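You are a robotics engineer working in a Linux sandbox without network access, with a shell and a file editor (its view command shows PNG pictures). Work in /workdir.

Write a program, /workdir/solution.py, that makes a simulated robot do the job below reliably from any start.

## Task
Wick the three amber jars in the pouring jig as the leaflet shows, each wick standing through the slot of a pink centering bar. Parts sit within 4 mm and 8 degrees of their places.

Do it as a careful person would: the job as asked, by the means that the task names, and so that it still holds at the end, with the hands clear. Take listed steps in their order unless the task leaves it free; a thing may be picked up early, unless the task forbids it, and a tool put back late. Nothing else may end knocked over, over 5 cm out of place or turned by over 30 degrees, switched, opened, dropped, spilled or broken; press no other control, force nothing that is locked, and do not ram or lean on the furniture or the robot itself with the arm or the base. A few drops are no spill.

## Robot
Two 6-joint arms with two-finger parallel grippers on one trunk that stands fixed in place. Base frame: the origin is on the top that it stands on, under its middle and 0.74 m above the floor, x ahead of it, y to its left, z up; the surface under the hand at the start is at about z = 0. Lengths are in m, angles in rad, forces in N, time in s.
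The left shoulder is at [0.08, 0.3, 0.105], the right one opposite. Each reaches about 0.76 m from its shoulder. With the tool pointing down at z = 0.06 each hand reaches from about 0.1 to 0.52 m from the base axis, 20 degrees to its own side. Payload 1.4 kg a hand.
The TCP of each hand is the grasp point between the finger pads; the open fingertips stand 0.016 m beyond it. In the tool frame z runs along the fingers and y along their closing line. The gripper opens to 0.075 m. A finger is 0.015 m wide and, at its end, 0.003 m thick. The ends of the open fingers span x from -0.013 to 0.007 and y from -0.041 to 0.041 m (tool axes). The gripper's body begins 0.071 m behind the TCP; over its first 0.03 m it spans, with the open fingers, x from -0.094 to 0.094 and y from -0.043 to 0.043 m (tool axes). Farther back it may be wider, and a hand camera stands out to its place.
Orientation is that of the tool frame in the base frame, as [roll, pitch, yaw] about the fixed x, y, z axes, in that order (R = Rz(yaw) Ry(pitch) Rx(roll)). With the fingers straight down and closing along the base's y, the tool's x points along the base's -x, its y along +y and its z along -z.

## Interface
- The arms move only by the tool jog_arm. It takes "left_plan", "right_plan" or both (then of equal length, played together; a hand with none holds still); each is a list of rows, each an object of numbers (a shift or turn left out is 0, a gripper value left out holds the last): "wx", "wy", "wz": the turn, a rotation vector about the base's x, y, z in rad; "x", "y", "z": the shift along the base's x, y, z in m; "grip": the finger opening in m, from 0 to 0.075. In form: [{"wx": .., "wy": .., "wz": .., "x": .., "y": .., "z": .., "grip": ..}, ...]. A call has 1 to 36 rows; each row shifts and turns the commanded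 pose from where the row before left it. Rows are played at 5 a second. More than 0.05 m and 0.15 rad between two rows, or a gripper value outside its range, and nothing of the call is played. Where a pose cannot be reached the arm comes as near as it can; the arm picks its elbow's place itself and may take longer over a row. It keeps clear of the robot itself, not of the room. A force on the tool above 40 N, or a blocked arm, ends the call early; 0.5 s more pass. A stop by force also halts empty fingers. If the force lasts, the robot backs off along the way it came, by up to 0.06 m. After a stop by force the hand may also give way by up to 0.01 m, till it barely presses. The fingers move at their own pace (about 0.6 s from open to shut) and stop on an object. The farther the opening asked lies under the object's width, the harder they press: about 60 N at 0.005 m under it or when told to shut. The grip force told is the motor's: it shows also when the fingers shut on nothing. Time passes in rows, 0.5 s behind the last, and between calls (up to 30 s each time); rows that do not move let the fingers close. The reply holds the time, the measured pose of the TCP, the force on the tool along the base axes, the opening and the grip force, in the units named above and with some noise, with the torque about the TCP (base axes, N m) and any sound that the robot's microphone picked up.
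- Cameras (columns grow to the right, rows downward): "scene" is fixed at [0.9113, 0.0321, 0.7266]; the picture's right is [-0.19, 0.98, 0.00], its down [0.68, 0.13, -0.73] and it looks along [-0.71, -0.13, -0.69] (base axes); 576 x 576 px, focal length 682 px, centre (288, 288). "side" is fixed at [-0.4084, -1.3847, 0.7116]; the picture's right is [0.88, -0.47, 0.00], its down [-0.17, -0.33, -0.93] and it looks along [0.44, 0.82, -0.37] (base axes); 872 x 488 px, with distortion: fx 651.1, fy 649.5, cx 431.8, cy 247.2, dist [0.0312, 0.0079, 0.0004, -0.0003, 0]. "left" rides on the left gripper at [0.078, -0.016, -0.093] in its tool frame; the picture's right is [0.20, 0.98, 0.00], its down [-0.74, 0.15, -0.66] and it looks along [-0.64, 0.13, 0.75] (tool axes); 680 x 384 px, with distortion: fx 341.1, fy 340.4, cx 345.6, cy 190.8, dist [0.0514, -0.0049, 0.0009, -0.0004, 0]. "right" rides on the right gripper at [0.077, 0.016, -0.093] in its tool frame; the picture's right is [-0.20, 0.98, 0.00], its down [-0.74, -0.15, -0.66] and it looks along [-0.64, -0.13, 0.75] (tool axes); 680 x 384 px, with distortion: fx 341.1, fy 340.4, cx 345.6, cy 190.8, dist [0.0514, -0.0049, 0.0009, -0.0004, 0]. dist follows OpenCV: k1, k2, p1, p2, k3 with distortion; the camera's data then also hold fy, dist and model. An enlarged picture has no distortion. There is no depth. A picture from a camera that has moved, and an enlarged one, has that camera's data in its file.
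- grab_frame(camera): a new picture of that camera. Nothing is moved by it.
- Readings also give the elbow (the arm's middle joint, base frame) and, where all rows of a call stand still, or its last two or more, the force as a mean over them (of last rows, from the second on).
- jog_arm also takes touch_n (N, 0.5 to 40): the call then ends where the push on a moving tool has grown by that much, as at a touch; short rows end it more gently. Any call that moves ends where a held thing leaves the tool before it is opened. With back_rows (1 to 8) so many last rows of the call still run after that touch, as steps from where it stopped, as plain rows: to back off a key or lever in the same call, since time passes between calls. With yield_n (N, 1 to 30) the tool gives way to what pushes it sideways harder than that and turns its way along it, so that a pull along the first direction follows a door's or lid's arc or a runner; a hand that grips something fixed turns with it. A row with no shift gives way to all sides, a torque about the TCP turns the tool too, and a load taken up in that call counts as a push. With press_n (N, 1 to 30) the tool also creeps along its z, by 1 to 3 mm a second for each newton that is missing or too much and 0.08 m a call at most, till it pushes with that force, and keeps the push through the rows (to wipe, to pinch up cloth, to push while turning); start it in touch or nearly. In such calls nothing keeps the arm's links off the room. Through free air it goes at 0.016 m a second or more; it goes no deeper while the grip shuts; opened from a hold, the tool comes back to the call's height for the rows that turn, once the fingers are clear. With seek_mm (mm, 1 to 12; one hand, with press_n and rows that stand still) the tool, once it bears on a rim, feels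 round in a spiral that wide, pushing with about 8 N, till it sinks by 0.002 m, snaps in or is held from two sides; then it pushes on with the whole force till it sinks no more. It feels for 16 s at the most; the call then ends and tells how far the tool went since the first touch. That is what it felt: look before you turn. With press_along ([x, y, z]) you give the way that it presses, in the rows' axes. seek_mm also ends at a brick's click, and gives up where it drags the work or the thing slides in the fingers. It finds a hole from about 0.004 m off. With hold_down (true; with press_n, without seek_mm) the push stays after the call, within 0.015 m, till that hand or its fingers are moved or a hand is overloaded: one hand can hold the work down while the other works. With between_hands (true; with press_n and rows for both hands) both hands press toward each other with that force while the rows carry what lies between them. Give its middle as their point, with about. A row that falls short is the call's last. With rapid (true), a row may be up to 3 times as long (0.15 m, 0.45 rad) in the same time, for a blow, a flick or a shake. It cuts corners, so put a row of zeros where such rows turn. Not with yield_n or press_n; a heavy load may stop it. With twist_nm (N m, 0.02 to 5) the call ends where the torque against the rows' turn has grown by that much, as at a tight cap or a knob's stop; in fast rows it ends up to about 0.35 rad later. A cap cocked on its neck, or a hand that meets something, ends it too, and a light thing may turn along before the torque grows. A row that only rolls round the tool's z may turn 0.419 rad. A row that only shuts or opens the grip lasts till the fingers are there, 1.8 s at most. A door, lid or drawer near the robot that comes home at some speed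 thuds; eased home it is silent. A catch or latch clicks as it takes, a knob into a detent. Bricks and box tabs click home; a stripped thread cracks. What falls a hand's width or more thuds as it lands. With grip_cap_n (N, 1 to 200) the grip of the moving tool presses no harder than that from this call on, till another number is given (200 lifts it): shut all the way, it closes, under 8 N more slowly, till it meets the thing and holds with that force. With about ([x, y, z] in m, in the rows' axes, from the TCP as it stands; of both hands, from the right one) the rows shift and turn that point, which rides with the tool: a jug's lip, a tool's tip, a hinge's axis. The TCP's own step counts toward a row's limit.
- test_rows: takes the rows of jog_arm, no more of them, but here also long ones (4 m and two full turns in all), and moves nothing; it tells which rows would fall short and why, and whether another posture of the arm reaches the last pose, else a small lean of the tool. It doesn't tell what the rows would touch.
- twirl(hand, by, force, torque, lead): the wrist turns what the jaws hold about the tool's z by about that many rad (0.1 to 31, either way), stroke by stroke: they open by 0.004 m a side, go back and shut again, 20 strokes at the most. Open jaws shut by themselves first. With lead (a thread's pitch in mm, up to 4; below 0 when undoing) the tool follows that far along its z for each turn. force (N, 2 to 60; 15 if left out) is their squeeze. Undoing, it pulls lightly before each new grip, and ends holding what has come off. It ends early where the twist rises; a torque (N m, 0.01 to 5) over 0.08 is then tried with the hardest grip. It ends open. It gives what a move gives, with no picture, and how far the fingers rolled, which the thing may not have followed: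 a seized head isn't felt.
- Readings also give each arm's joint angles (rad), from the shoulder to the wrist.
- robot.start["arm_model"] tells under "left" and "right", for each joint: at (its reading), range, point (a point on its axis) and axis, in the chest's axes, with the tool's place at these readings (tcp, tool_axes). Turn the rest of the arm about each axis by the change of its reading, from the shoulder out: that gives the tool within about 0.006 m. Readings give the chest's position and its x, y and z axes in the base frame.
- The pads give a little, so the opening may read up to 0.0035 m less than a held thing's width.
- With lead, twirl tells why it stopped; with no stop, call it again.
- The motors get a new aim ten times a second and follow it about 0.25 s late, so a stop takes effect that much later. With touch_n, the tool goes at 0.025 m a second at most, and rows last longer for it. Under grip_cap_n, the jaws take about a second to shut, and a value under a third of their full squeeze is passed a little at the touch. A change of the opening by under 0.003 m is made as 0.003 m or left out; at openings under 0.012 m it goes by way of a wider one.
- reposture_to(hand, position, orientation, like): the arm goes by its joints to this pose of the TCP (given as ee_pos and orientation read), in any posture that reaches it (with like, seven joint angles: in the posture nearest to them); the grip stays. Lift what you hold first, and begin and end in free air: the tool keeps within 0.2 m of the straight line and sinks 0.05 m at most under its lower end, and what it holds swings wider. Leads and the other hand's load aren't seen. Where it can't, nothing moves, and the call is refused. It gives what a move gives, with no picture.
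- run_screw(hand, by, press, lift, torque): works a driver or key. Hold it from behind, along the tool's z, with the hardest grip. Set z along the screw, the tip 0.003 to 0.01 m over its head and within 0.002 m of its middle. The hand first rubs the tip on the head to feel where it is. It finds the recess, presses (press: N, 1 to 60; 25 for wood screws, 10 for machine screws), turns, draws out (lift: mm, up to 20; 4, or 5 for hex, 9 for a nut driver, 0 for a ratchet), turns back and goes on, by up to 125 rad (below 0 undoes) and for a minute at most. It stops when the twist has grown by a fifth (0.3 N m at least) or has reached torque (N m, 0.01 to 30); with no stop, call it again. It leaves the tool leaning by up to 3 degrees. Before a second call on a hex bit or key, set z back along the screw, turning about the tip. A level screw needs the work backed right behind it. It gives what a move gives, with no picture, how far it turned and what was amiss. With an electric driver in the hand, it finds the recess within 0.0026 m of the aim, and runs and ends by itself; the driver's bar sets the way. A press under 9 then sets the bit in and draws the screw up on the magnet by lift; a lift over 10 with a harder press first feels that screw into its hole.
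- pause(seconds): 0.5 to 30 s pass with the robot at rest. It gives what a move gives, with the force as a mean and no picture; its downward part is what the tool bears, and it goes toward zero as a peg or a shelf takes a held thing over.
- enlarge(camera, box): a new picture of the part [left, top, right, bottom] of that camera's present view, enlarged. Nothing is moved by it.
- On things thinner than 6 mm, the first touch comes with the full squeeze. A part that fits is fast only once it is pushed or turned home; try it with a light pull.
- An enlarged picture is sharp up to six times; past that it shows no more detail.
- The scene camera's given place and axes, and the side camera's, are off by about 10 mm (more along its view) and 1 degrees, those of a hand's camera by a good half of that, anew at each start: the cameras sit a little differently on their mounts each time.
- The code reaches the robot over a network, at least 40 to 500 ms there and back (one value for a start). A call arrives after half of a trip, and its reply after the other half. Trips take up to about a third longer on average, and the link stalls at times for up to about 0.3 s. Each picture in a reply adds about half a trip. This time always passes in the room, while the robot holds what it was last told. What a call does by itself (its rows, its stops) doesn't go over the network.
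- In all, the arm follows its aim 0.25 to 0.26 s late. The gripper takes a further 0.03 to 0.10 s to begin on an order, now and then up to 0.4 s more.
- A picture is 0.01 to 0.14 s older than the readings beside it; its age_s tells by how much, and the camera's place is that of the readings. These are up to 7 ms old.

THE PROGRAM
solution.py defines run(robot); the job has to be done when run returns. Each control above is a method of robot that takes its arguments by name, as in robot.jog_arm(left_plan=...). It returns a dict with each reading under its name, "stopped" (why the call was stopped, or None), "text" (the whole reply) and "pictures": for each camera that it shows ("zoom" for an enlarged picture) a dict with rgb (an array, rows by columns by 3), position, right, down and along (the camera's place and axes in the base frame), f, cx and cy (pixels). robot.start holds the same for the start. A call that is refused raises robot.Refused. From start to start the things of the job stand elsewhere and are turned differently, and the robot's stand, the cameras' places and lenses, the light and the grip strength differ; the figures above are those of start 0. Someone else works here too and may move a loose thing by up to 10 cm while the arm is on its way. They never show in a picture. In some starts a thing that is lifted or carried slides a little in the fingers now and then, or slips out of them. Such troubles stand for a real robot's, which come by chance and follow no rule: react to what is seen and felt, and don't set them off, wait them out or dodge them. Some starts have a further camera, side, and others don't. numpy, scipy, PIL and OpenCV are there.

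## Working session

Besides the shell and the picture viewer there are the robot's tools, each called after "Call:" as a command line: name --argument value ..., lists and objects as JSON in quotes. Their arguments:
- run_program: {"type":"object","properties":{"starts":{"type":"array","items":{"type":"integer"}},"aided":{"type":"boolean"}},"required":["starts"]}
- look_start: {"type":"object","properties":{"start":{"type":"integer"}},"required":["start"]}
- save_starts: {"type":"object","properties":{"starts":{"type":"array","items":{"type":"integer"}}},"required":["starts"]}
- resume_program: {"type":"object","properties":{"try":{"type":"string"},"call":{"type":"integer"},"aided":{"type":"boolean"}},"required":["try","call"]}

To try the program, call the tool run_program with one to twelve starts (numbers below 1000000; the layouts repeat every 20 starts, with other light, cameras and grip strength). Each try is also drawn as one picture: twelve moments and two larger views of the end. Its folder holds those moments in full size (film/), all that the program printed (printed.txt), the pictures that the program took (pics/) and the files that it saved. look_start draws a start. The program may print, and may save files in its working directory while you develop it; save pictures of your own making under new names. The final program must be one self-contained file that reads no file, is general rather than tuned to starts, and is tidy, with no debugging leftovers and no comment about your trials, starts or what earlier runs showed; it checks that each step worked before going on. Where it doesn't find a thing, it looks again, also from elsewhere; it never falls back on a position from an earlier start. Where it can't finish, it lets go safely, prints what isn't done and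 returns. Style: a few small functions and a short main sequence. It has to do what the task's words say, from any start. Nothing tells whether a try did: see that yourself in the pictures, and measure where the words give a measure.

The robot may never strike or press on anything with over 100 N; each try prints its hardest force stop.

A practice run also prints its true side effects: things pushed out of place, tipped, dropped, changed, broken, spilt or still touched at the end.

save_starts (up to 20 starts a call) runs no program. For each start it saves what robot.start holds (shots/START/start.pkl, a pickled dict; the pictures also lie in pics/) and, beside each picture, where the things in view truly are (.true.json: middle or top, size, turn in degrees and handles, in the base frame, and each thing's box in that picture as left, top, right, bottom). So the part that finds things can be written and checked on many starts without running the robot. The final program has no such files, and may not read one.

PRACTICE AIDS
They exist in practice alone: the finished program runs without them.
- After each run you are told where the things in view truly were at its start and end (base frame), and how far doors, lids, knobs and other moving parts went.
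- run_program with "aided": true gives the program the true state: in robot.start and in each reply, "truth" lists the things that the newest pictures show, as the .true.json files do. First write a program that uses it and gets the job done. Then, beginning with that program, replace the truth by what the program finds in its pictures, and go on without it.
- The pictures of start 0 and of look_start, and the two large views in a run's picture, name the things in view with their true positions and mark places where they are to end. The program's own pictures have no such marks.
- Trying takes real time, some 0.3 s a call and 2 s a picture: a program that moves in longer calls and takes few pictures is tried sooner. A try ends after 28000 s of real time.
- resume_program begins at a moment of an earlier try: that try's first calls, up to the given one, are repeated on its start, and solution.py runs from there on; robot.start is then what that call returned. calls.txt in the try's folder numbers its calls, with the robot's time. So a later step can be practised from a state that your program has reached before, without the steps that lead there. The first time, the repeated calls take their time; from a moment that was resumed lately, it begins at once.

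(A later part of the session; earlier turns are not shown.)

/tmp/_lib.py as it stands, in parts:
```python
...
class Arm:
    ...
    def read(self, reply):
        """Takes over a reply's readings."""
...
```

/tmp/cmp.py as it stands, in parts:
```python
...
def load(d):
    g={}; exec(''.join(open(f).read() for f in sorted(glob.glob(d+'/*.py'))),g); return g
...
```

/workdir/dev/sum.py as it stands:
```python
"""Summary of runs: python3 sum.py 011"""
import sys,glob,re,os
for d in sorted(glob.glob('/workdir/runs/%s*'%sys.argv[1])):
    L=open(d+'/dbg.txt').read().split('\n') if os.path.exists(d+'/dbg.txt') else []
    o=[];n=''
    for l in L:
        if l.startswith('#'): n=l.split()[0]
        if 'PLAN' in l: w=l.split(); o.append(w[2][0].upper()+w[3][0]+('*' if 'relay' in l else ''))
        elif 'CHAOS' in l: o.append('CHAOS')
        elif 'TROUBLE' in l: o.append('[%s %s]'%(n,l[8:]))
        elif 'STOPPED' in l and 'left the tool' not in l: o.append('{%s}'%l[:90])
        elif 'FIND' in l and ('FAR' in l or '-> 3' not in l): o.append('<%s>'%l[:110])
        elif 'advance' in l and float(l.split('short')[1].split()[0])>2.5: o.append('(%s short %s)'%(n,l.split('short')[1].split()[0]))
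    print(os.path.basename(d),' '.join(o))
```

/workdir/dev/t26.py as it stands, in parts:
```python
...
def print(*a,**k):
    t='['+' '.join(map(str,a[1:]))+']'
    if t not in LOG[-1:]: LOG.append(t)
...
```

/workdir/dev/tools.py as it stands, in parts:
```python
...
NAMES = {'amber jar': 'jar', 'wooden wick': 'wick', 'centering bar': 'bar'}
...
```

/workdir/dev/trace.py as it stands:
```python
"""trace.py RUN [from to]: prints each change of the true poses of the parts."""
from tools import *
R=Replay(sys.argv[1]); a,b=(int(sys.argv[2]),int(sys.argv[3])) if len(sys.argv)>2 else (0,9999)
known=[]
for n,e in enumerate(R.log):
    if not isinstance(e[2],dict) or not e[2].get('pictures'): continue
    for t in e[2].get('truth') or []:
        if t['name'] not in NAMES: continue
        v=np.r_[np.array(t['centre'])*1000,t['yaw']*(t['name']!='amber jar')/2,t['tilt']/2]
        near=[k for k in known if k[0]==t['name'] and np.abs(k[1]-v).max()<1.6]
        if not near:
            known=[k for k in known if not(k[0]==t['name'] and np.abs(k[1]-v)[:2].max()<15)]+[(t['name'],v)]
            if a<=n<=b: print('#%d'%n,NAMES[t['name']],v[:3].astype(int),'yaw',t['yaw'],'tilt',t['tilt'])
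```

Call:
run_program --starts '[42,45,46,51,52,55,56,58]' --aided true

```text
start 42: the program ran to its end; ended at 751 s after 705 calls; force stops 0; side effects: none; picture: runs/024_start42/film.png
truly, at the start (base frame, m): amber jar middle [0.285, 0.18, 0.042], turned -90.0 degrees; wooden wick middle [0.395, 0.015, 0.058], turned -82.0 degrees; centering bar middle [0.252, -0.304, 0.008], turned 0.0 degrees; amber jar middle [0.391, 0.121, 0.042], turned 41.0 degrees; wooden wick middle [0.395, -0.045, 0.058], turned -100.0 degrees; centering bar middle [0.242, -0.223, 0.02], turned 106.0 degrees; amber jar middle [0.476, 0.134, 0.042], turned -1.0 degrees; wooden wick middle [0.395, -0.105, 0.058], turned -87.0 degrees; centering bar middle [0.478, -0.242, 0.02], turned 62.0 degrees; yellow tea towel middle [0.363, -0.442, 0.008], its own corners [[0.211, -0.397, 0.001], [0.213, -0.528, 0.001], [0.258, -0.487, 0.006], [0.424, -0.334, 0.001]], 35% lying open; wicking board middle [0.355, -0.02, 0.01], turned -90.0 degrees; pouring jig middle [0.28, -0.02, 0.023], turned -90.0 degrees; leaflet middle [0.628, -0.031, 0.133], turned -89.0 degrees
truly, at the end (base frame, m): amber jar middle [0.281, -0.021, 0.048], turned -119.0 degrees; wooden wick middle [0.28, 0.068, 0.069], turned 90.0 degrees; centering bar middle [0.281, -0.109, 0.081], turned 90.0 degrees; amber jar middle [0.28, 0.067, 0.048], turned 17.0 degrees; wooden wick middle [0.28, -0.02, 0.069], turned -90.0 degrees; centering bar middle [0.28, -0.021, 0.081], turned 90.0 degrees; amber jar middle [0.28, -0.109, 0.048], turned -65.0 degrees; wooden wick middle [0.281, -0.107, 0.069], turned -90.0 degrees; centering bar middle [0.281, 0.067, 0.081], turned 89.0 degrees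; yellow tea towel middle [0.363, -0.442, 0.008], its own corners [[0.211, -0.397, 0.001], [0.213, -0.528, 0.001], [0.258, -0.487, 0.006], [0.424, -0.334, 0.001]], 35% lying open; wicking board middle [0.355, -0.02, 0.01], turned -90.0 degrees; pouring jig middle [0.28, -0.02, 0.023], turned -90.0 degrees; leaflet middle [0.634, -0.03, 0.133], turned -89.0 degrees
Trouble: a jar slipped out of the fingers
Trouble: a wick slipped out of the fingers
All jars are in place.
All wicks are in place.
All bars are in place.
cpu 116 s, calls 705, pictures 234

start 45: the program ran to its end; ended at 879 s after 923 calls; force stops 0; side effects: none; picture: runs/024_start45/film.png
truly, at the start (base frame, m): amber jar middle [0.285, 0.23, 0.042], turned -90.0 degrees; wooden wick middle [0.395, 0.065, 0.058], turned -82.0 degrees; centering bar middle [0.306, -0.19, 0.02], turned -176.0 degrees; amber jar middle [0.455, 0.192, 0.042], turned 55.0 degrees; wooden wick middle [0.395, 0.005, 0.058], turned -100.0 degrees; centering bar middle [0.191, -0.209, 0.011], turned 50.0 degrees; amber jar middle [0.352, 0.315, 0.03], turned 85.0 degrees; wooden wick middle [0.395, -0.055, 0.058], turned -87.0 degrees; centering bar middle [0.412, -0.138, 0.02], turned 93.0 degrees; yellow tea towel middle [0.363, -0.392, 0.008], its own corners [[0.211, -0.347, 0.001], [0.213, -0.478, 0.001], [0.258, -0.437, 0.006], [0.424, -0.284, 0.001]], 35% lying open; wicking board middle [0.355, 0.03, 0.01], turned -90.0 degrees; pouring jig middle [0.28, 0.03, 0.023], turned -90.0 degrees; leaflet middle [0.63, -0.008, 0.133], turned -91.0 degrees
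truly, at the end (base frame, m): amber jar middle [0.281, 0.029, 0.048], turned -123.0 degrees; wooden wick middle [0.279, 0.118, 0.069], turned -90.0 degrees; centering bar middle [0.281, 0.029, 0.081], turned -90.0 degrees; amber jar middle [0.28, 0.117, 0.048], turned 16.0 degrees; wooden wick middle [0.281, 0.03, 0.069], turned 90.0 degrees; centering bar middle [0.28, 0.117, 0.081], turned -90.0 degrees; amber jar middle [0.28, -0.059, 0.048], turned 22.0 degrees; wooden wick middle [0.28, -0.059, 0.069], turned -89.0 degrees; centering bar middle [0.28, -0.059, 0.081], turned 90.0 degrees; yellow tea towel middle [0.363, -0.392, 0.008], its own corners [[0.211, -0.347, 0.001], [0.213, -0.478, 0.001], [0.258, -0.437, 0.006], [0.424, -0.284, 0.001]], 35% lying open; leaflet middle [0.63, -0.008, 0.133], turned -91.0 degrees; wicking board middle [0.355, 0.03, 0.01], turned -90.0 degrees; pouring jig middle [0.28, 0.03, 0.023], turned -90.0 degrees
Trouble: a wick slipped out of the fingers
Trouble: a bar slipped out of the fingers
All jars are in place.
All wicks are in place.
All bars are in place.
cpu 144 s, calls 923, pictures 290

start 46: the program ran to its end; ended at 818 s after 757 calls; force stops 0; side effects: none; picture: runs/024_start46/film.png
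truly, at the start (base frame, m): amber jar middle [0.299, 0.211, 0.03], turned 106.0 degrees; wooden wick middle [0.345, -0.035, 0.058], turned -82.0 degrees; centering bar middle [0.275, -0.282, 0.02], turned -119.0 degrees; amber jar middle [0.412, 0.07, 0.042], turned 21.0 degrees; wooden wick middle [0.345, -0.095, 0.058], turned -100.0 degrees; centering bar middle [0.176, -0.335, 0.015], turned -60.0 degrees; amber jar middle [0.426, -0.052, 0.042], turned -9.0 degrees; wooden wick middle [0.345, -0.155, 0.058], turned -87.0 degrees; centering bar middle [0.409, -0.33, 0.017], turned 66.0 degrees; yellow tea towel middle [0.313, -0.492, 0.008], its own corners [[0.161, -0.447, 0.001], [0.163, -0.578, 0.001], [0.208, -0.537, 0.006], [0.374, -0.384, 0.001]], 35% lying open; wicking board middle [0.305, -0.07, 0.01], turned -90.0 degrees; leaflet middle [0.575, -0.07, 0.133], turned -90.0 degrees; pouring jig middle [0.23, -0.07, 0.023], turned -90.0 degrees
truly, at the end (base frame, m): amber jar middle [0.23, -0.071, 0.048], turned 54.0 degrees; wooden wick middle [0.229, -0.158, 0.069], turned -90.0 degrees; centering bar middle [0.23, -0.159, 0.081], turned -90.0 degrees; amber jar middle [0.23, 0.017, 0.048], turned -5.0 degrees; wooden wick middle [0.23, -0.071, 0.069], turned -90.0 degrees; centering bar middle [0.23, -0.071, 0.081], turned -90.0 degrees; amber jar middle [0.23, -0.159, 0.048], turned 3.0 degrees; wooden wick middle [0.23, 0.018, 0.069], turned -90.0 degrees; centering bar middle [0.23, 0.017, 0.081], turned -90.0 degrees; yellow tea towel middle [0.312, -0.49, 0.007], its own corners [[0.159, -0.448, 0.001], [0.163, -0.578, 0.002], [0.208, -0.536, 0.005], [0.375, -0.383, 0.001]], 36% lying open; wicking board middle [0.305, -0.07, 0.01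], turned -90.0 degrees; leaflet middle [0.575, -0.07, 0.133], turned -90.0 degrees; pouring jig middle [0.23, -0.07, 0.023], turned -90.0 degrees
Trouble: a jar slipped out of the fingers
Trouble: a wick slipped out of the fingers
Trouble: a bar slipped out of the fingers
Trouble: a bar is not where it was
All jars are in place.
All wicks are in place.
All bars are in place.
cpu 131 s, calls 757, pictures 259

start 51: the program ran to its end; ended at 1173 s after 943 calls; force stops 0; side effects: none; picture: runs/024_start51/film.png
truly, at the start (base frame, m): amber jar middle [0.303, 0.25, 0.042], turned -48.0 degrees; wooden wick middle [0.395, 0.065, 0.058], turned -82.0 degrees; centering bar middle [0.239, -0.247, 0.008], turned 14.0 degrees; amber jar middle [0.385, 0.23, 0.042], turned -90.0 degrees; wooden wick middle [0.395, 0.005, 0.058], turned -100.0 degrees; centering bar middle [0.189, -0.159, 0.008], turned -79.0 degrees; amber jar middle [0.456, 0.128, 0.042], turned 23.0 degrees; wooden wick middle [0.395, -0.055, 0.058], turned -87.0 degrees; centering bar middle [0.453, -0.16, 0.02], turned 146.0 degrees; yellow tea towel middle [0.363, -0.392, 0.008], its own corners [[0.211, -0.347, 0.001], [0.213, -0.478, 0.001], [0.258, -0.437, 0.006], [0.424, -0.284, 0.001]], 35% lying open; wicking board middle [0.355, 0.03, 0.01], turned -90.0 degrees; pouring jig middle [0.28, 0.03, 0.023], turned -90.0 degrees; leaflet middle [0.616, 0.005, 0.133], turned -89.0 degrees
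truly, at the end (base frame, m): amber jar middle [0.281, 0.119, 0.048], turned -82.0 degrees; wooden wick middle [0.281, 0.118, 0.069], turned -88.0 degrees; centering bar middle [0.28, -0.059, 0.081], turned 90.0 degrees; amber jar middle [0.28, -0.059, 0.048], turned -128.0 degrees; wooden wick middle [0.281, 0.03, 0.069], turned -90.0 degrees; centering bar middle [0.28, 0.119, 0.081], turned -90.0 degrees; amber jar middle [0.28, 0.029, 0.048], turned -5.0 degrees; wooden wick middle [0.28, -0.058, 0.069], turned -89.0 degrees; centering bar middle [0.28, 0.029, 0.081], turned -90.0 degrees; yellow tea towel middle [0.363, -0.392, 0.008], its own corners [[0.211, -0.347, 0.001], [0.213, -0.478, 0.001], [0.258, -0.437, 0.006], [0.424, -0.284, 0.001]], 35% lying open; leaflet middle [0.616, 0.005, 0.133], turned -89.0 degrees; wicking board middle [0.355, 0.03, 0.01], turned -90.0 degrees; pouring jig middle [0.28, 0.03, 0.023], turned -90.0 degrees
Trouble: a wick slipped out of the fingers
Trouble: a bar slipped out of the fingers
All jars are in place.
All wicks are in place.
All bars are in place.
cpu 163 s, calls 943, pictures 317

start 52: the program ran to its end; ended at 840 s after 658 calls; force stops 0; side effects: none; picture: runs/024_start52/film.png
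truly, at the start (base frame, m): amber jar middle [0.316, 0.278, 0.042], turned 72.0 degrees; wooden wick middle [0.395, 0.065, 0.058], turned -82.0 degrees; centering bar middle [0.255, -0.237, 0.008], turned -179.0 degrees; amber jar middle [0.37, 0.185, 0.042], turned -177.0 degrees; wooden wick middle [0.395, 0.005, 0.058], turned -100.0 degrees; centering bar middle [0.34, -0.237, 0.015], turned -60.0 degrees; amber jar middle [0.472, 0.141, 0.042], turned -144.0 degrees; wooden wick middle [0.395, -0.055, 0.058], turned -87.0 degrees; centering bar middle [0.435, -0.2, 0.02], turned 39.0 degrees; yellow tea towel middle [0.363, -0.392, 0.008], its own corners [[0.211, -0.347, 0.001], [0.213, -0.478, 0.001], [0.258, -0.437, 0.006], [0.424, -0.284, 0.001]], 35% lying open; wicking board middle [0.355, 0.03, 0.01], turned -90.0 degrees; pouring jig middle [0.28, 0.03, 0.023], turned -90.0 degrees; leaflet middle [0.625, 0.03, 0.133], turned -90.0 degrees
truly, at the end (base frame, m): amber jar middle [0.281, 0.029, 0.048], turned 36.0 degrees; wooden wick middle [0.279, 0.119, 0.069], turned -90.0 degrees; centering bar middle [0.28, -0.059, 0.081], turned -90.0 degrees; amber jar middle [0.281, 0.117, 0.048], turned 163.0 degrees; wooden wick middle [0.28, 0.03, 0.069], turned -90.0 degrees; centering bar middle [0.28, 0.117, 0.081], turned 90.0 degrees; amber jar middle [0.28, -0.059, 0.048], turned 178.0 degrees; wooden wick middle [0.28, -0.058, 0.069], turned -89.0 degrees; centering bar middle [0.28, 0.029, 0.081], turned 90.0 degrees; yellow tea towel middle [0.363, -0.392, 0.008], its own corners [[0.211, -0.347, 0.001], [0.213, -0.478, 0.001], [0.258, -0.437, 0.006], [0.424, -0.284, 0.001]], 35% lying open; wicking board middle [0.355, 0.03, 0.01], turned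 -90.0 degrees; leaflet middle [0.625, 0.03, 0.133], turned -90.0 degrees; pouring jig middle [0.28, 0.03, 0.023], turned -90.0 degrees
Trouble: a wick slipped out of the fingers
Trouble: a bar slipped out of the fingers
Trouble: a bar slipped out of the fingers
All jars are in place.
All wicks are in place.
All bars are in place.
cpu 127 s, calls 658, pictures 252

start 55: the program ran to its end; ended at 813 s after 746 calls; force stops 0; side effects: none; picture: runs/024_start55/film.png
truly, at the start (base frame, m): amber jar middle [0.319, 0.211, 0.035], turned 107.0 degrees; wooden wick middle [0.395, -0.035, 0.058], turned -82.0 degrees; centering bar middle [0.182, -0.187, 0.008], turned 124.0 degrees; amber jar middle [0.385, 0.13, 0.042], turned -90.0 degrees; wooden wick middle [0.395, -0.095, 0.058], turned -100.0 degrees; centering bar middle [0.224, -0.283, 0.02], turned -39.0 degrees; amber jar middle [0.405, -0.222, 0.042], turned -90.0 degrees; wooden wick middle [0.395, -0.155, 0.058], turned -87.0 degrees; centering bar middle [0.464, -0.122, 0.02], turned -121.0 degrees; yellow tea towel middle [0.363, -0.492, 0.008], its own corners [[0.211, -0.447, 0.001], [0.213, -0.578, 0.001], [0.258, -0.537, 0.006], [0.424, -0.384, 0.001]], 35% lying open; wicking board middle [0.355, -0.07, 0.01], turned -90.0 degrees; pouring jig middle [0.28, -0.07, 0.023], turned -90.0 degrees; leaflet middle [0.618, -0.084, 0.133], turned -92.0 degrees
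truly, at the end (base frame, m): amber jar middle [0.28, -0.071, 0.048], turned 61.0 degrees; wooden wick middle [0.28, -0.158, 0.069], turned -92.0 degrees; centering bar middle [0.28, -0.157, 0.081], turned -90.0 degrees; amber jar middle [0.28, 0.017, 0.048], turned -108.0 degrees; wooden wick middle [0.281, -0.07, 0.069], turned -90.0 degrees; centering bar middle [0.28, 0.017, 0.081], turned 90.0 degrees; amber jar middle [0.28, -0.157, 0.048], turned -24.0 degrees; wooden wick middle [0.28, 0.018, 0.069], turned -90.0 degrees; centering bar middle [0.281, -0.071, 0.081], turned -90.0 degrees; yellow tea towel middle [0.363, -0.492, 0.008], its own corners [[0.211, -0.447, 0.001], [0.213, -0.578, 0.001], [0.258, -0.537, 0.006], [0.424, -0.384, 0.001]], 35% lying open; leaflet middle [0.618, -0.084, 0.133], turned -92.0 degrees; wicking board middle [0.355, -0.07, 0.01], turned -90.0 degrees; pouring jig middle [0.28, -0.07, 0.023], turned -90.0 degrees
Trouble: a wick slipped out of the fingers
Trouble: a bar slipped out of the fingers
Trouble: a bar is not where it was
All jars are in place.
All wicks are in place.
All bars are in place.
cpu 112 s, calls 746, pictures 239

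start 56: the program ran to its end; ended at 1507 s after 1298 calls; force stops 0; side effects: none; picture: runs/024_start56/film.png
truly, at the start (base frame, m): amber jar middle [0.323, 0.215, 0.042], turned 95.0 degrees; wooden wick middle [0.395, 0.065, 0.058], turned -82.0 degrees; centering bar middle [0.313, -0.249, 0.008], turned -17.0 degrees; amber jar middle [0.351, 0.316, 0.03], turned -93.0 degrees; wooden wick middle [0.395, 0.005, 0.058], turned -100.0 degrees; centering bar middle [0.194, -0.216, 0.008], turned -83.0 degrees; amber jar middle [0.446, 0.154, 0.042], turned 150.0 degrees; wooden wick middle [0.395, -0.055, 0.058], turned -87.0 degrees; centering bar middle [0.456, -0.155, 0.02], turned 77.0 degrees; yellow tea towel middle [0.363, -0.392, 0.008], its own corners [[0.211, -0.347, 0.001], [0.213, -0.478, 0.001], [0.258, -0.437, 0.006], [0.424, -0.284, 0.001]], 35% lying open; wicking board middle [0.355, 0.03, 0.01], turned -90.0 degrees; pouring jig middle [0.28, 0.03, 0.023], turned -90.0 degrees; leaflet middle [0.618, 0.049, 0.133], turned -89.0 degrees
truly, at the end (base frame, m): amber jar middle [0.28, -0.058, 0.048], turned 63.0 degrees; wooden wick middle [0.282, 0.118, 0.069], turned -91.0 degrees; centering bar middle [0.281, 0.119, 0.081], turned 90.0 degrees; amber jar middle [0.28, 0.118, 0.048], turned -143.0 degrees; wooden wick middle [0.28, 0.03, 0.069], turned -91.0 degrees; centering bar middle [0.28, -0.058, 0.081], turned -91.0 degrees; amber jar middle [0.28, 0.031, 0.048], turned 127.0 degrees; wooden wick middle [0.281, -0.058, 0.069], turned -89.0 degrees; centering bar middle [0.28, 0.031, 0.081], turned -90.0 degrees; yellow tea towel middle [0.363, -0.392, 0.008], its own corners [[0.211, -0.347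, 0.001], [0.213, -0.478, 0.001], [0.258, -0.437, 0.006], [0.424, -0.284, 0.001]], 35% lying open; leaflet middle [0.618, 0.049, 0.133], turned -89.0 degrees; wicking board middle [0.355, 0.03, 0.01], turned -90.0 degrees; pouring jig middle [0.28, 0.03, 0.023], turned -90.0 degrees
Trouble: a wick slipped out of the fingers
Trouble: a bar slipped out of the fingers
Trouble: the bar does not go down
All jars are in place.
All wicks are in place.
All bars are in place.
cpu 218 s, calls 1298, pictures 453

start 58: the program ran to its end; ended at 817 s after 690 calls; force stops 0; side effects: none; picture: runs/024_start58/film.png
truly, at the start (base frame, m): amber jar middle [0.285, 0.13, 0.042], turned -90.0 degrees; wooden wick middle [0.395, -0.035, 0.058], turned -82.0 degrees; centering bar middle [0.34, -0.271, 0.02], turned 119.0 degrees; amber jar middle [0.45, 0.099, 0.042], turned 167.0 degrees; wooden wick middle [0.395, -0.095, 0.058], turned -100.0 degrees; centering bar middle [0.185, -0.159, 0.008], turned -63.0 degrees; amber jar middle [0.366, 0.052, 0.042], turned 178.0 degrees; wooden wick middle [0.395, -0.155, 0.058], turned -87.0 degrees; centering bar middle [0.448, -0.062, 0.02], turned 79.0 degrees; yellow tea towel middle [0.363, -0.492, 0.008], its own corners [[0.211, -0.447, 0.001], [0.213, -0.578, 0.001], [0.258, -0.537, 0.006], [0.424, -0.384, 0.001]], 35% lying open; wicking board middle [0.355, -0.07, 0.01], turned -90.0 degrees; pouring jig middle [0.28, -0.07, 0.023], turned -90.0 degrees; leaflet middle [0.623, -0.094, 0.133], turned -88.0 degrees; orange t-shirt middle [0.131, 0.628, 0.032], its own corners (two of the hem, then the upper outer ends) [[0.135, 0.549, 0.001], [0.127, 0.621, 0.001], [0.229, 0.677, 0.001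], [0.054, 0.573, 0.001]], the middle of its top edge [0.153, 0.712, 0.005], 20% lying open
truly, at the end (base frame, m): amber jar middle [0.28, -0.071, 0.048], turned -119.0 degrees; wooden wick middle [0.279, 0.018, 0.069], turned -90.0 degrees; centering bar middle [0.281, -0.159, 0.081], turned -90.0 degrees; amber jar middle [0.28, 0.017, 0.048], turned 146.0 degrees; wooden wick middle [0.28, -0.07, 0.069], turned -90.0 degrees; centering bar middle [0.28, 0.017, 0.081], turned -90.0 degrees; amber jar middle [0.28, -0.159, 0.048], turned -131.0 degrees; wooden wick middle [0.28, -0.158, 0.069], turned -90.0 degrees; centering bar middle [0.281, -0.071, 0.081], turned 90.0 degrees; yellow tea towel middle [0.363, -0.492, 0.008], its own corners [[0.211, -0.447, 0.001], [0.213, -0.578, 0.001], [0.258, -0.537, 0.006], [0.424, -0.384, 0.001]], 35% lying open; leaflet middle [0.623, -0.094, 0.133], turned -88.0 degrees; wicking board middle [0.355, -0.07, 0.01], turned -90.0 degrees; pouring jig middle [0.28, -0.07, 0.023], turned -90.0 degrees
Trouble: a jar slipped out of the fingers
Trouble: a wick slipped out of the fingers
Trouble: a bar slipped out of the fingers
All jars are in place.
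All wicks are in place.
All bars are in place.
cpu 121 s, calls 690, pictures 226
```

```bash
cd /workdir/dev; python3 sum.py 024; cat > moved.py <<'EOF'
"""moved.py RUN..: when things other than the parts truly moved."""
from tools import *
for d in sorted(sum([glob.glob('/workdir/runs/%s*'%a) for a in sys.argv[1:]],[])):
    if not os.path.exists(d+'/log.pkl'): continue
    log=pickle.load(open(d+'/log.pkl','rb'))['log']; last={}
    for n,e in enumerate(log):
        if not isinstance(e[2],dict) or not e[2].get('pictures'): continue
        for t in e[2].get('truth') or []:
            if t['name'] in NAMES: continue
            c=np.array(t['centre'])
            if t['name'] in last and np.abs(c-last[t['name']][1]).max()>0.0015: print(d[-12:],t['name'],'#%d-%d'%(last[t['name']][0],n),last[t['name']][1],'->',c)
            last[t['name']]=n,c
EOF
python3 - <<'EOF'
import re
s=open('/workdir/dev/moved.py').read().replace("last[t['name']][1],'->',c)","last[t['name']][1]*1000,'->',c*1000)")
open('/workdir/dev/moved.py','w').write(s)
EOF
python3 moved.py 018 021 022 023 024
```

```text
024_start42 Lj Lj Lj CHAOS [#141 a jar slipped out of the fingers] Lj Rw Lw CHAOS [#276 a wick slipped out of the fingers] Rw Rw* Rw Rb Rb Rb
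024_start45 Lj Lj Lj Lw Lw CHAOS [#265 a wick slipped out of the fingers] Rw Rw* Lw* Lw Rb Rb Lb CHAOS [#645 a bar slipped out of the fingers] Rb* Rb
024_start46 Rj Lj CHAOS [#100 a jar slipped out of the fingers] Lj Lj Rw CHAOS [#237 a wick slipped out of the fingers] Rw Rw Rw Rb Rb Rb CHAOS [#630 a bar slipped out of the fingers] Rb* [#677 a bar is not where it was] Rb
024_start51 Lj Lj Lj Lw Rw Lw CHAOS [#319 a wick slipped out of the fingers] Lw* Lw* Lw Rb Rb Lb Lb* CHAOS [#773 a bar slipped out of the fingers] Lw Lb* Lb
024_start52 Lj Lj Lj Lw Rw Lw CHAOS [#303 a wick slipped out of the fingers] Lw Rb Rb [#456 a bar slipped out of the fingers] Rb CHAOS [#484 a bar slipped out of the fingers] Rb Rb* Rb
024_start55 Rj Lj Lj Rw Rw Rw CHAOS [#306 a wick slipped out of the fingers] Rw Rb Rb Rb CHAOS [#622 a bar slipped out of the fingers] Rb [#636 a bar is not where it was] Rb
024_start56 Lj Lj Lj Lw CHAOS [#190 a wick slipped out of the fingers] Lw Rw Lw* Lw* (#395 short 3.4) Lw Rb CHAOS [#484 a bar slipped out of the fingers] Rb (#549 short 3.0) Lb* Lw Lb Lb (#827 short 3.3) (#840 short 8.7) (#855 short 9.9) [#855 the bar does not go down] Lb Rb* Rb (#1028 short 9.6) (#1053 short 9.2) Lb* Lw Lb
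024_start58 Lj Lj Rj CHAOS [#133 a jar slipped out of the fingers] Rj Rw CHAOS [#217 a wick slipped out of the fingers] Rw Lw Rw Rb Lb CHAOS [#528 a bar slipped out of the fingers] Rb Rb
/024_start42 leaflet #133-143 [628. -31. 133.] -> [630. -32. 133.]
/024_start42 leaflet #365-371 [630. -32. 133.] -> [632. -30. 133.]
/024_start42 leaflet #373-382 [632. -30. 133.] -> [634. -30. 133.]
/024_start46 yellow tea towel #652-661 [ 313. -492.    8.] -> [ 312. -490.    7.]
```

```bash
cd /workdir; awk -F'[# ]' '$2>=125 && $2<=146 || $2>=325 && $2<=385' runs/024_start42/dbg.txt | cut -c1-170; cd dev; python3 trace.py 024_start42 120 400
```

```text
#125   fix True [0.7 -0.4 0.7|-0.1 0.1 0.0]
#125 PLAN left jar [477. 145.  43.] -> [ 284. -100.   48.]  g1 cost 1.2
#125   grip 74.0 -> 75.1 [0.0 0.0 0.0|-0.0 -0.0 -0.0]
#127   fix False [0.0 0.0 0.0|-0.0 0.0 -0.0]
#128   look hand [0.9 0.5 0.5|0.1 0.1 -0.1] | jar 0.61 err(0.6 -0.9 0.4 t1/0 z42) d[-1.0 -0.8 -0.3|-0.2 0.6 -0.0]
#130 #132   settle [-0.1 -0.6 0.5|-0.1 -0.1 -0.1]
#132   look hand [-0.2 0.5 -0.4|0.1 -0.0 0.0] | jar 0.60 err(0.6 -0.8 0.2 t1/0 z42) d[0.2 0.0 -0.2|-0.3 0.5 -0.0]
#134 #139   advance short 0.4 [-0.5 0.4 -0.4|-0.2 0.2 -0.1]
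#140   grip 0.0 -> 55.1 [0.7 0.5 1.2|0.1 0.1 0.1]
#141 CHAOS drop jar 5
#144   fix False [0.0 -0.0 0.0|0.0 -0.0 0.0]
#145   fix True [-0.5 -0.0 0.1|-0.0 -0.1 -0.0]
#326 #328   settle [-0.2 0.0 0.0|-0.1 0.0 0.2]
#328   look hand [0.1 0.2 0.0|-0.0 -0.0 -0.1] | wick 0.74 err(0.0 -0.7 0.2 y-1 t0/1 z134) held[0.6 0.4 -2.1|0.1 -0.0 0.0] | jar 0.62 err(-0.2 -0.3 0.0 t0/0 z48) d[0.1 0.0
#331 #348   advance short -0.2 [0.6 -0.5 0.1|0.1 0.1 0.1]
#349   grip 12.8 -> 12.8 [0.4 0.6 0.5|0.1 -0.0 -0.1]
#351   look hand [-0.5 -0.1 0.6|-0.0 0.0 0.0] | wick 0.64 err(0.2 -0.3 -0.3 y-0 t0/0 z69) d[-0.3 0.8 -0.1|0.2 -0.1 0.0]
#357   grip 75.0 -> 75.1 [-1.2 -0.3 -0.1|-0.0 -0.4 -0.2]
#358   fix True [0.1 -0.1 0.1|0.0 -0.0 -0.1]
#358 PLAN right wick [406.  -9.  17.] -> [ 391. -210.   58.] relay g7 cost 6.7
#359   grip 30.7 -> 31.0 [-0.3 0.1 0.1|-0.1 -0.0 -0.1]
#362   fix True [-0.5 0.5 0.5|-0.2 -0.1 -0.2]
#363   look hand [0.0 -0.5 -0.1|-0.2 -0.1 -0.1] | wick 0.89 err(-0.4 -0.1 -0.1 y-6 t96/96 z18) d[-0.7 3.1 2.2|-4.3 0.3 0.2]
#366 #371   settle [-0.7 -3.2 5.3|-1.0 -0.5 0.2]
#371   look hand [-0.6 -0.1 0.9|-0.1 -0.1 0.0] | wick 0.89 err(-0.4 0.1 0.0 y-6 t96/96 z18) d[-0.1 0.1 -0.1|-0.1 0.2 0.6]
#374 #378   advance short -0.4 [-0.3 0.1 0.4|-0.1 -0.1 0.2]
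#379   grip 0.0 -> 11.9 [-0.0 0.3 0.2|0.1 0.1 0.0]
#383   fix True [-0.7 -1.2 0.0|0.1 -0.1 -0.0]
#383   look hand [-0.1 0.1 0.2|0.0 -0.0 0.0] | wick 0.87 err(0.4 -0.5 0.1 y-0 t0/1 z75) held[-1.0 0.1 0.1|0.4 0.0 -0.0]
#120 jar [281 -20  48] yaw -120.0 tilt 0
#143 jar [511 122  38] yaw 14.0 tilt 23
#169 jar [ 281 -106   80] yaw -64.0 tilt 1
#176 jar [ 279 -108   70] yaw -64.0 tilt 1
#190 jar [ 280 -109   48] yaw -64.0 tilt 0
#223 wick [ 277 -111  141] yaw -89.0 tilt 1
#230 wick [ 281 -108  133] yaw -90.0 tilt 0
#253 wick [ 280 -107   69] yaw -89.0 tilt 0
#278 wick [403 -20  18] yaw 130.0 tilt 96
#306 wick [407 -19  18] yaw 134.0 tilt 96
#306 wick [276 -22 137] yaw -89.0 tilt 1
#315 wick [280 -22 132] yaw -90.0 tilt 0
#328 wick [280 -19 134] yaw -89.0 tilt 1
#351 wick [280 -20  69] yaw -90.0 tilt 0
#382 wick [ 386 -218   75] yaw 71.0 tilt 1
#391 wick [ 385 -220   67] yaw 71.0 tilt 0
#400 wick [ 385 -220   58] yaw 71.0 tilt 0
```

```bash
cd /workdir; awk -F'[# ]' '$2>=335 && $2<=1100' runs/024_start56/dbg.txt | grep -v "fix \|settle\|grip [1-9]" | sed 's/look hand \[[^]]*\]//' | cut -c1-210 | awk '!/advance short (-?[01]\.)/' | head -120
```

```text
#340   grip 0.0 -> 0.4 [0.6 0.1 0.2|0.0 0.0 0.3]
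#344    | wick 0.89 err(-0.3 0.5 0.0 y0 t96/96 z34) held[-1.7 0.2 -1.5|0.7 0.8 -0.2]
#352    | wick 0.90 err(-0.0 -0.5 0.1 y0 t95/95 z32) held[-1.3 0.2 -2.2|0.7 0.5 -0.5]
#361    | wick 0.88 err(-0.3 0.8 -0.6 y0 t93/93 z21) d[0.6 0.4 -0.7|0.4 -0.0 0.2]
#367 PLAN left wick [426. 206.  20.] -> [382. 256.  58.] relay g9 cost 3.6
#371    | wick 0.89 err(-0.2 0.6 -0.4 y0 t93/93 z21) d[-0.2 -0.3 0.2|0.4 0.0 0.3]
#375    | wick 0.90 err(-0.3 1.0 -0.5 y0 t93/93 z21) d[0.3 0.2 -0.4|0.4 -0.2 0.3]
#384   grip 0.0 -> 0.7 [0.2 -0.1 0.1|0.1 -0.0 -0.1]
#387    | wick 0.76 err(2.0 -2.2 3.6 y0 t2/1 z72) held[-4.3 0.4 0.6|0.1 1.2 -0.2]
#393    | wick 0.77 err(1.7 -3.5 3.6 y-0 t0/1 z63) held[-4.4 0.5 1.1|0.1 1.1 -0.2]
#395 #400   advance short 3.4 [-3.7 1.4 -0.1|0.3 -0.8 1.0]
#403    | wick 0.72 err(0.7 0.6 0.2 y0 t0/0 z58) d[-0.4 -1.0 0.2|-0.2 0.0 -0.1]
#408 PLAN left wick [384. 257.  58.] -> [275. 146.  69.]  g4 cost 2.2
#412    | wick 0.80 err(0.6 0.7 0.2 y1 t0/0 z58) d[-0.0 -0.2 -0.1|-0.5 0.2 1.3]
#415    | wick 0.84 err(0.7 0.5 0.5 y0 t0/0 z58) d[0.1 0.3 0.3|-0.3 0.0 -1.2]
#423   grip 0.0 -> 0.7 [-0.4 -0.6 -0.2|-0.0 0.0 0.1]
#426    | wick 0.60 err(-0.1 -0.1 0.3 y0 t0/0 z137) held[0.1 -0.0 0.2|-0.2 -0.2 -0.2] | jar 0.77 err(0.2 0.4 0.2 t1/0 z48) d[0.2 0.1 0.1|-0.4 -1.4 0.0]
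#433    | wick 0.60 err(-0.4 1.5 -1.7 y1 t1/0 z134) held[1.8 -0.2 0.5|-0.7 0.1 -0.1] | jar 0.77 err(0.2 0.5 0.1 t2/0 z48) d[0.0 0.0 -0.1|-0.6 -1.6 -0.0]
#454    | wick 0.64 err(-0.2 -0.2 0.2 y1 t0/0 z69) d[1.7 1.6 0.8|0.2 -0.3 0.0]
#465 PLAN right bar [ 447. -130.   20.] -> [272. -30.  81.]  g4 cost 3.4
#469    | bar 0.77 err(0.2 -0.2 0.1 y1 t0/0 z20) d[-0.3 0.1 0.6|-0.4 0.1 0.1]
#473    | bar 0.77 err(0.2 -0.2 0.1 y1 t0/0 z20) d[-0.0 -0.0 -0.0|-0.4 0.1 0.0]
#476 #482   advance short -3.0 [0.9 1.1 3.0|-0.1 -0.2 0.1]
#483   grip 0.0 -> 23.5 [-1.7 -0.8 -1.6|0.2 -0.1 -0.0]
#484 CHAOS drop bar 8
#495 FIND bar 2 -> 3 err(0.0 1.6 -1.6 y1 t92/90 z24)
#499 PLAN right bar [ 302. -222.    8.] -> [274.  58.  81.]  g6 cost 3.5
#503    | bar 0.78 err(0.1 -0.1 -0.3 y-0 t0/0 z8) d[-0.1 0.1 -0.2|0.0 0.0 0.1]
#507    | bar 0.80 err(0.0 0.0 -0.2 y-1 t1/0 z8) d[-0.1 0.1 0.1|-1.0 0.1 -0.2]
#516   grip 0.0 -> 23.5 [-0.6 -0.5 0.3|-0.2 -0.2 0.3]
#519    | bar 0.68 err(0.0 -0.2 -0.3 y0 t1/1 z140) held[-1.0 0.2 -1.0|-0.8 -0.1 -0.2] | jar 0.61 err(-0.4 0.3 0.0 t0/0 z48) d[0.4 -0.1 0.4|-0.4 -0.3 0.0] | wick 0.55 err(0.1 0.0 -0.5 y2 t0/0 z69) d[0.3 0.2 -0.4
#527    | bar 0.68 err(-0.2 0.4 0.5 y-0 t0/0 z132) held[-1.0 0.1 -0.9|-1.1 -0.2 -0.1] | jar 0.60 err(-0.3 0.4 0.0 t0/0 z48) d[-0.0 0.1 0.0|-0.3 -0.4 0.0] | wick 0.57 err(0.3 0.0 -0.5 y2 t1/0 z69) d[-0.0 0.2 -0.
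#546 #549   advance short 2.0 [-4.8 -3.0 -0.8|0.7 -1.0 -0.3]
#549 #552   advance short 3.0 [-1.9 -2.2 -0.9|0.7 -0.7 -0.2]
#555    | bar 0.67 err(0.3 0.2 0.1 y-0 t1/1 z134) held[-1.0 0.1 -0.9|-1.2 -0.3 -0.1] | jar 0.60 err(-0.1 0.4 0.0 t1/0 z48) d[-0.6 -0.5 -0.0|-0.4 -0.5 0.0] | wick 0.57 err(0.0 1.1 -0.6 y-0 t1/0 z69) d[4.9 -4.3 -
#562    | bar 0.67 err(-0.0 0.7 0.4 y0 t0/1 z132) held[-0.9 0.1 -1.0|-1.3 -0.3 -0.1] | jar 0.58 err(-0.1 0.5 0.1 t0/0 z48) d[-0.0 0.0 0.1|-0.3 -0.2 0.0] | wick 0.59 err(-0.0 0.7 -0.4 y-0 t0/0 z69) d[0.5 -0.1 0.
#592    | bar 0.77 err(0.2 0.3 0.3 y-0 t1/0 z81) d[-0.0 0.1 -0.0|1.1 0.0 0.9]
#598 PLAN left bar [273.  57.  81.] -> [382. 256.  20.] relay g4 cost 2.1
#602    | bar 0.82 err(0.2 0.2 0.3 y-0 t0/0 z81) d[-0.1 0.0 -0.0|-0.3 -0.0 -0.2]
#608    | bar 0.81 err(0.3 -0.1 0.4 y-0 t0/0 z81) d[-0.3 -0.0 0.1|-0.3 -0.0 -0.0]
#618   grip 0.0 -> 23.3 [0.3 -0.8 1.1|0.1 0.1 -0.1]
#621    | bar 0.81 err(0.4 0.2 -0.2 y-0 t1/1 z32) held[-0.7 -0.0 0.3|0.3 0.1 0.0]
#629    | bar 0.82 err(0.2 0.0 0.5 y0 t0/0 z28) held[-0.8 -0.0 0.5|0.4 0.1 0.0]
#638    | bar 0.87 err(0.4 -0.1 0.2 y0 t0/0 z20) d[-0.0 -0.8 0.2|0.1 0.1 -0.1]
#644 PLAN left wick [270.  52.  69.] -> [274.  58.  69.]  g2 cost 1.5
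#649    | wick 0.63 err(-0.0 1.1 -0.1 y3 t1/0 z69) d[-7.5 2.0 0.3|-0.4 1.1 3.9]
#654    | wick 0.61 err(0.6 -0.4 0.0 y8 t1/0 z69) d[1.5 0.5 0.1|0.2 -0.5 4.8]
#657 #662   advance short -2.1 [0.2 -0.4 2.1|0.1 0.2 -0.1]
#663   grip 0.0 -> 0.7 [0.6 0.1 1.5|-0.0 -0.0 -0.1]
#666    | wick 0.70 err(-0.0 0.3 -0.1 y2 t1/1 z139) held[0.0 -0.3 -3.2|-0.5 0.2 -1.2] | jar 0.61 err(0.3 0.5 -0.2 t0/0 z48) d[-0.5 -0.4 -0.3|0.0 -0.1 -0.0]
#673    | wick 0.67 err(-0.3 1.0 -0.0 y2 t0/0 z134) held[-0.0 -0.4 -3.1|-0.8 0.3 -1.9] | jar 0.64 err(0.3 0.5 -0.4 t0/0 z48) d[0.0 -0.0 -0.1|-0.1 -0.3 -0.0]
#696    | wick 0.61 err(-0.2 0.4 -0.2 y2 t0/0 z69) d[0.5 -0.6 0.2|0.1 0.0 -0.0]
#709 PLAN left bar [382. 256.  20.] -> [275. 146.  81.]  g4 cost 2.0
#713    | bar 0.87 err(0.5 -0.1 0.2 y0 t0/0 z20) d[0.0 -0.1 0.0|0.3 0.1 -0.1]
#717    | bar 0.87 err(0.5 0.0 0.1 y0 t0/0 z20) d[-0.0 0.1 -0.1|0.3 0.1 -0.0]
#726   grip 0.0 -> 23.5 [-0.1 0.4 0.7|-0.3 0.3 -0.1]
#729    | bar 0.71 err(-0.5 1.0 -0.0 y-0 t0/0 z139) held[-0.5 -0.0 -1.1|0.3 -0.3 -0.2] | jar 0.71 err(0.3 0.1 0.2 t0/0 z48) d[0.3 -0.1 0.1|-0.1 -0.1 -0.0] | wick 0.58 err(-0.1 -0.2 0.3 y1 t0/0 z69) d[0.0 0.0 0.
#737    | bar 0.71 err(-0.2 1.1 0.0 y1 t0/0 z132) held[-0.6 -0.0 -1.0|0.3 -0.3 -0.2] | jar 0.71 err(0.3 0.3 0.1 t0/0 z48) d[-0.1 0.1 -0.0|-0.3 -0.1 -0.0] | wick 0.60 err(-0.1 -0.0 0.3 y1 t0/0 z69) d[-0.2 0.0 0.
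#763    | bar 0.87 err(0.5 -0.3 0.5 y-0 t0/0 z81) d[-0.1 0.4 0.5|0.5 0.1 -0.1]
#775 PLAN left bar [ 183. -185.    7.] -> [274.  58.  81.]  g7 cost 7.8
#781    | bar 0.78 err(-0.5 -0.3 0.3 y-0 t0/0 z8) d[-1.4 0.1 1.2|0.2 -0.3 0.3]
#787    | bar 0.76 err(-0.6 -0.3 0.3 y-0 t0/0 z8) d[0.1 0.0 -0.0|0.2 -0.3 0.0]
#795   grip 0.0 -> 23.3 [0.1 0.6 1.2|-0.0 -0.4 -0.1]
#798    | bar 0.69 err(-0.2 0.5 -0.3 y0 t0/0 z136) held[-0.8 -0.0 -1.4|-0.1 -0.7 -0.2] | jar 0.62 err(0.5 0.4 0.1 t0/0 z48) d[0.3 0.1 0.4|-0.1 -0.2 -0.0] | wick 0.44 err(-0.2 0.6 -0.2 y2 t0/0 z69) d[-0.2 0.0 -0
#806    | bar 0.67 err(-0.3 0.6 0.2 y0 t0/0 z131) held[-0.8 -0.1 -1.4|0.0 -0.6 -0.3] | jar 0.62 err(0.5 0.4 0.0 t0/0 z48) d[-0.0 -0.0 -0.1|-0.2 -0.3 -0.0] | wick 0.61 err(-0.5 0.9 0.1 y2 t1/0 z69) d[-0.3 -0.3 0
#827 #828   advance short 3.3 [-2.2 1.8 -1.6|-0.5 -0.6 0.2]
#831    | bar 0.66 err(-0.4 -0.7 0.7 y1 t1/1 z133) held[-0.6 -0.1 -1.6|0.0 -0.6 -0.3] | jar 0.60 err(0.2 0.5 0.1 t0/0 z48) d[-0.3 1.2 0.1|-0.2 -0.4 0.0] | wick 0.14 err(3.1 -4.8 0.3 y0 t1/0 z69) d[-0.3 0.6 0.2|
#837    | bar 0.66 err(0.7 0.7 -0.2 y-0 t0/0 z132) held[-0.6 -0.0 -1.5|0.1 -0.7 -0.2] | jar 0.60 err(0.2 0.6 0.1 t0/0 z48) d[-0.0 0.1 0.0|-0.2 -0.3 0.0] | wick 0.13 err(3.6 -5.3 0.4 y0 t0/0 z69) d[0.5 0.5 0.1|-
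#840 #844   advance short 8.7 [-5.0 -0.1 -7.6|-0.4 -1.4 0.5]
#847    | bar 0.66 err(0.1 0.4 0.1 y0 t0/0 z135) held[-0.6 -0.1 -1.6|-0.0 -0.7 -0.3] | jar 0.61 err(0.2 0.6 0.0 t0/0 z48) d[-0.0 -0.0 -0.1|-0.2 -0.3 0.0] | wick 0.18 err(3.8 -4.8 0.5 y0 t0/0 z69) d[0.5 0.2 0.1|
#852    | bar 0.66 err(0.8 1.6 0.2 y0 t0/0 z132) held[-0.7 -0.1 -1.4|0.1 -0.7 -0.3] | jar 0.60 err(0.1 0.6 0.0 t0/0 z48) d[-0.0 -0.0 -0.0|-0.3 -0.3 -0.0] | wick 0.16 err(3.8 -4.8 0.5 y0 t0/0 z69) d[0.0 0.0 -0.1
#855 #859   advance short 9.9 [-4.3 -0.3 -9.0|-0.2 -0.7 0.2]
#879 FIND bar 2 -> 3 err(0.8 0.7 -0.1 y-0 t0/0 z20)
#879 PLAN left bar [383. 256.  20.] -> [272. -30.  81.]  g6 cost 3.1
#883    | bar 0.84 err(0.6 0.7 0.2 y-0 t1/0 z20) d[-0.2 -0.1 0.3|0.6 0.2 -0.1]
#887    | bar 0.84 err(0.6 0.9 0.1 y-0 t1/0 z20) d[-0.1 0.1 -0.0|0.7 0.2 0.1]
#896   grip 0.0 -> 23.5 [-0.6 0.2 1.0|0.1 0.1 -0.1]
#899    | bar 0.62 err(0.2 -0.6 -0.1 y-0 t1/1 z136) held[-2.4 0.1 -0.1|0.4 -0.8 -0.1] | jar 0.56 err(0.5 0.1 -0.1 t0/0 z48) d[0.5 -0.2 -0.0|0.1 0.1 -0.0] | wick 0.61 err(0.4 0.5 -0.2 y-1 t0/0 z69) d[0.1 -0.1 0.
#906    | bar 0.64 err(0.2 -0.2 -0.3 y-0 t0/1 z131) held[-2.3 0.1 -0.2|0.5 -0.7 -0.2] | jar 0.54 err(0.6 0.0 0.0 t0/0 z48) d[0.1 0.0 0.1|0.1 0.1 -0.0] | wick 0.67 err(0.4 0.4 -0.2 y-1 t0/0 z69) d[0.1 0.0 -0.1|-
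#913    | bar 0.65 err(0.3 -0.5 0.3 y0 t0/0 z133) held[-2.4 0.1 -0.2|0.5 -0.7 -0.2] | jar 0.53 err(0.6 -0.2 0.1 t0/0 z48) d[0.2 -0.1 0.1|0.0 -0.3 -0.0] | wick 0.63 err(0.4 0.3 -0.2 y-1 t0/0 z69) d[0.1 -0.0 0.0|
#918    | bar 0.64 err(0.6 0.1 -0.7 y-0 t0/0 z133) held[-2.3 0.1 -0.3|0.5 -0.6 -0.2] | jar 0.54 err(0.5 0.3 -0.1 t0/0 z48) d[-0.4 0.1 -0.2|-0.0 0.0 -0.0] | wick 0.63 err(0.4 0.5 -0.2 y-1 t0/0 z69) d[-0.2 0.0 0.
#946    | bar 0.84 err(-0.2 0.4 0.1 y0 t0/0 z81) d[0.1 -0.0 -0.0|-0.1 0.1 -0.8]
#951 PLAN right bar [ 435. -102.   22.] -> [ 375. -144.   26.] relay g21 cost 4.9
#956    | bar 0.75 err(0.2 0.3 0.0 y-0 t90/90 z24) d[0.2 1.6 1.4|0.3 -0.7 0.3]
#962    | bar 0.74 err(0.2 0.2 -0.0 y-0 t90/90 z24) d[0.0 -0.1 0.1|0.5 -0.0 0.2]
#971   grip 0.0 -> 15.4 [0.4 -0.1 0.8|0.0 0.1 -0.1]
#974    | bar 0.72 err(0.1 0.3 -0.2 y-0 t38/38 z38) held[-0.9 0.0 -0.4|0.6 0.3 -0.1]
#982    | bar 0.74 err(-0.1 0.4 0.6 y-0 t38/38 z35) held[-1.0 0.0 -0.2|0.6 0.2 -0.2]
#991    | bar 0.64 err(-0.1 0.6 0.0 y-0 t0/0 z20) d[-1.4 5.0 0.0|-0.4 0.0 1.8]
#997 PLAN right bar [ 371. -144.   20.] -> [274.  58.  81.]  g6 cost 3.4
#1003    | bar 0.84 err(-0.1 0.1 0.2 y0 t0/0 z20) d[-0.5 0.0 0.2|-0.1 0.3 0.1]
#1007    | bar 0.86 err(-0.0 0.1 0.3 y0 t1/0 z20) d[0.0 -0.0 0.1|-0.3 0.4 0.1]
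#1016   grip 0.0 -> 23.3 [-0.2 -1.2 -0.7|0.1 0.0 -0.1]
#1019    | bar 0.66 err(-0.0 0.4 -0.2 y0 t0/0 z140) held[-1.0 0.2 -0.3|-0.4 -0.1 -0.3] | jar 0.61 err(0.2 0.3 0.1 t0/0 z48) d[0.3 -0.2 0.1|-0.3 -0.4 -0.0] | wick 0.19 err(2.5 -4.8 -1.2 y0 t0/0 z69) d[-0.0 -0.3 
#1025    | bar 0.62 err(0.7 -0.4 0.3 y-0 t0/0 z132) held[-1.0 0.1 -0.3|-0.6 -0.2 -0.2] | jar 0.58 err(0.2 0.2 0.1 t1/0 z48) d[0.1 -0.1 -0.1|-0.4 -0.5 0.0] | wick 0.18 err(2.6 -4.9 -1.4 y0 t0/0 z69) d[0.2 0.1 -0
#1028 #1032   advance short 9.6 [-5.3 -1.5 -8.3|0.5 -0.9 -0.1]
#1035    | bar 0.60 err(-0.2 0.8 -0.7 y-0 t0/1 z136) held[-1.0 0.1 -0.3|-0.6 -0.2 -0.2] | jar 0.59 err(0.2 0.4 -0.0 t1/0 z48) d[-0.2 0.1 -0.1|-0.3 -0.5 0.0] | wick 0.16 err(2.7 -4.3 -1.5 y0 t0/0 z69) d[-0.7 0.0
#1043    | bar 0.62 err(-0.3 0.6 0.2 y0 t0/0 z132) held[-1.0 0.1 -0.4|-0.7 -0.2 -0.1] | jar 0.58 err(0.2 0.5 -0.1 t1/0 z48) d[-0.1 0.1 -0.1|-0.3 -0.5 0.0] | wick 0.18 err(2.8 -4.3 -1.5 y0 t0/0 z69) d[-0.0 0.1 -
#1050    | bar 0.62 err(-0.6 0.0 -0.4 y-0 t0/0 z132) held[-1.0 0.1 -0.2|-0.8 -0.2 -0.2] | jar 0.58 err(0.2 0.4 -0.1 t1/0 z48) d[0.1 -0.1 0.1|-0.2 -0.5 0.0] | wick 0.17 err(2.8 -4.4 -1.7 y0 t0/0 z69) d[0.2 0.0 -
#1053 #1057   advance short 9.2 [-7.6 -0.8 -6.8|0.4 -1.9 -0.4]
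#1060    | bar 0.61 err(-0.3 0.5 -0.0 y-0 t0/0 z135) held[-0.9 0.1 -0.4|-0.7 -0.2 -0.1] | jar 0.58 err(0.2 0.5 -0.1 t1/0 z48) d[-0.0 0.1 -0.1|-0.3 -0.5 0.0] | wick 0.20 err(3.0 -3.2 -1.6 y0 t0/0 z69) d[-1.2 0.2
#1067    | bar 0.62 err(0.2 0.6 -0.3 y0 t0/1 z132) held[-1.0 0.1 -0.3|-0.7 -0.2 -0.2] | jar 0.59 err(0.3 0.4 0.0 t1/0 z48) d[0.2 -0.1 0.2|-0.4 -0.5 0.0] | wick 0.65 err(0.9 -0.1 -0.7 y0 t1/0 z69) d[-3.1 -2.1 0.
#1075    | bar 0.64 err(-0.4 0.6 0.3 y-0 t0/0 z131) held[-0.9 0.2 -0.5|-0.7 -0.1 -0.2] | jar 0.59 err(0.2 0.5 0.0 t1/0 z48) d[-0.1 0.0 0.0|-0.4 -0.5 0.0] | wick 0.63 err(0.7 0.7 -0.5 y0 t1/0 z69) d[-0.8 -0.2 0.
#1080    | bar 0.63 err(0.4 0.4 0.4 y-0 t0/1 z132) held[-0.9 0.2 -0.4|-0.7 -0.1 -0.2] | jar 0.61 err(0.3 0.2 0.0 t1/0 z48) d[0.3 -0.1 -0.0|-0.5 -0.5 0.0] | wick 0.62 err(0.8 0.6 -0.5 y0 t0/0 z69) d[0.1 0.1 -0.0
```

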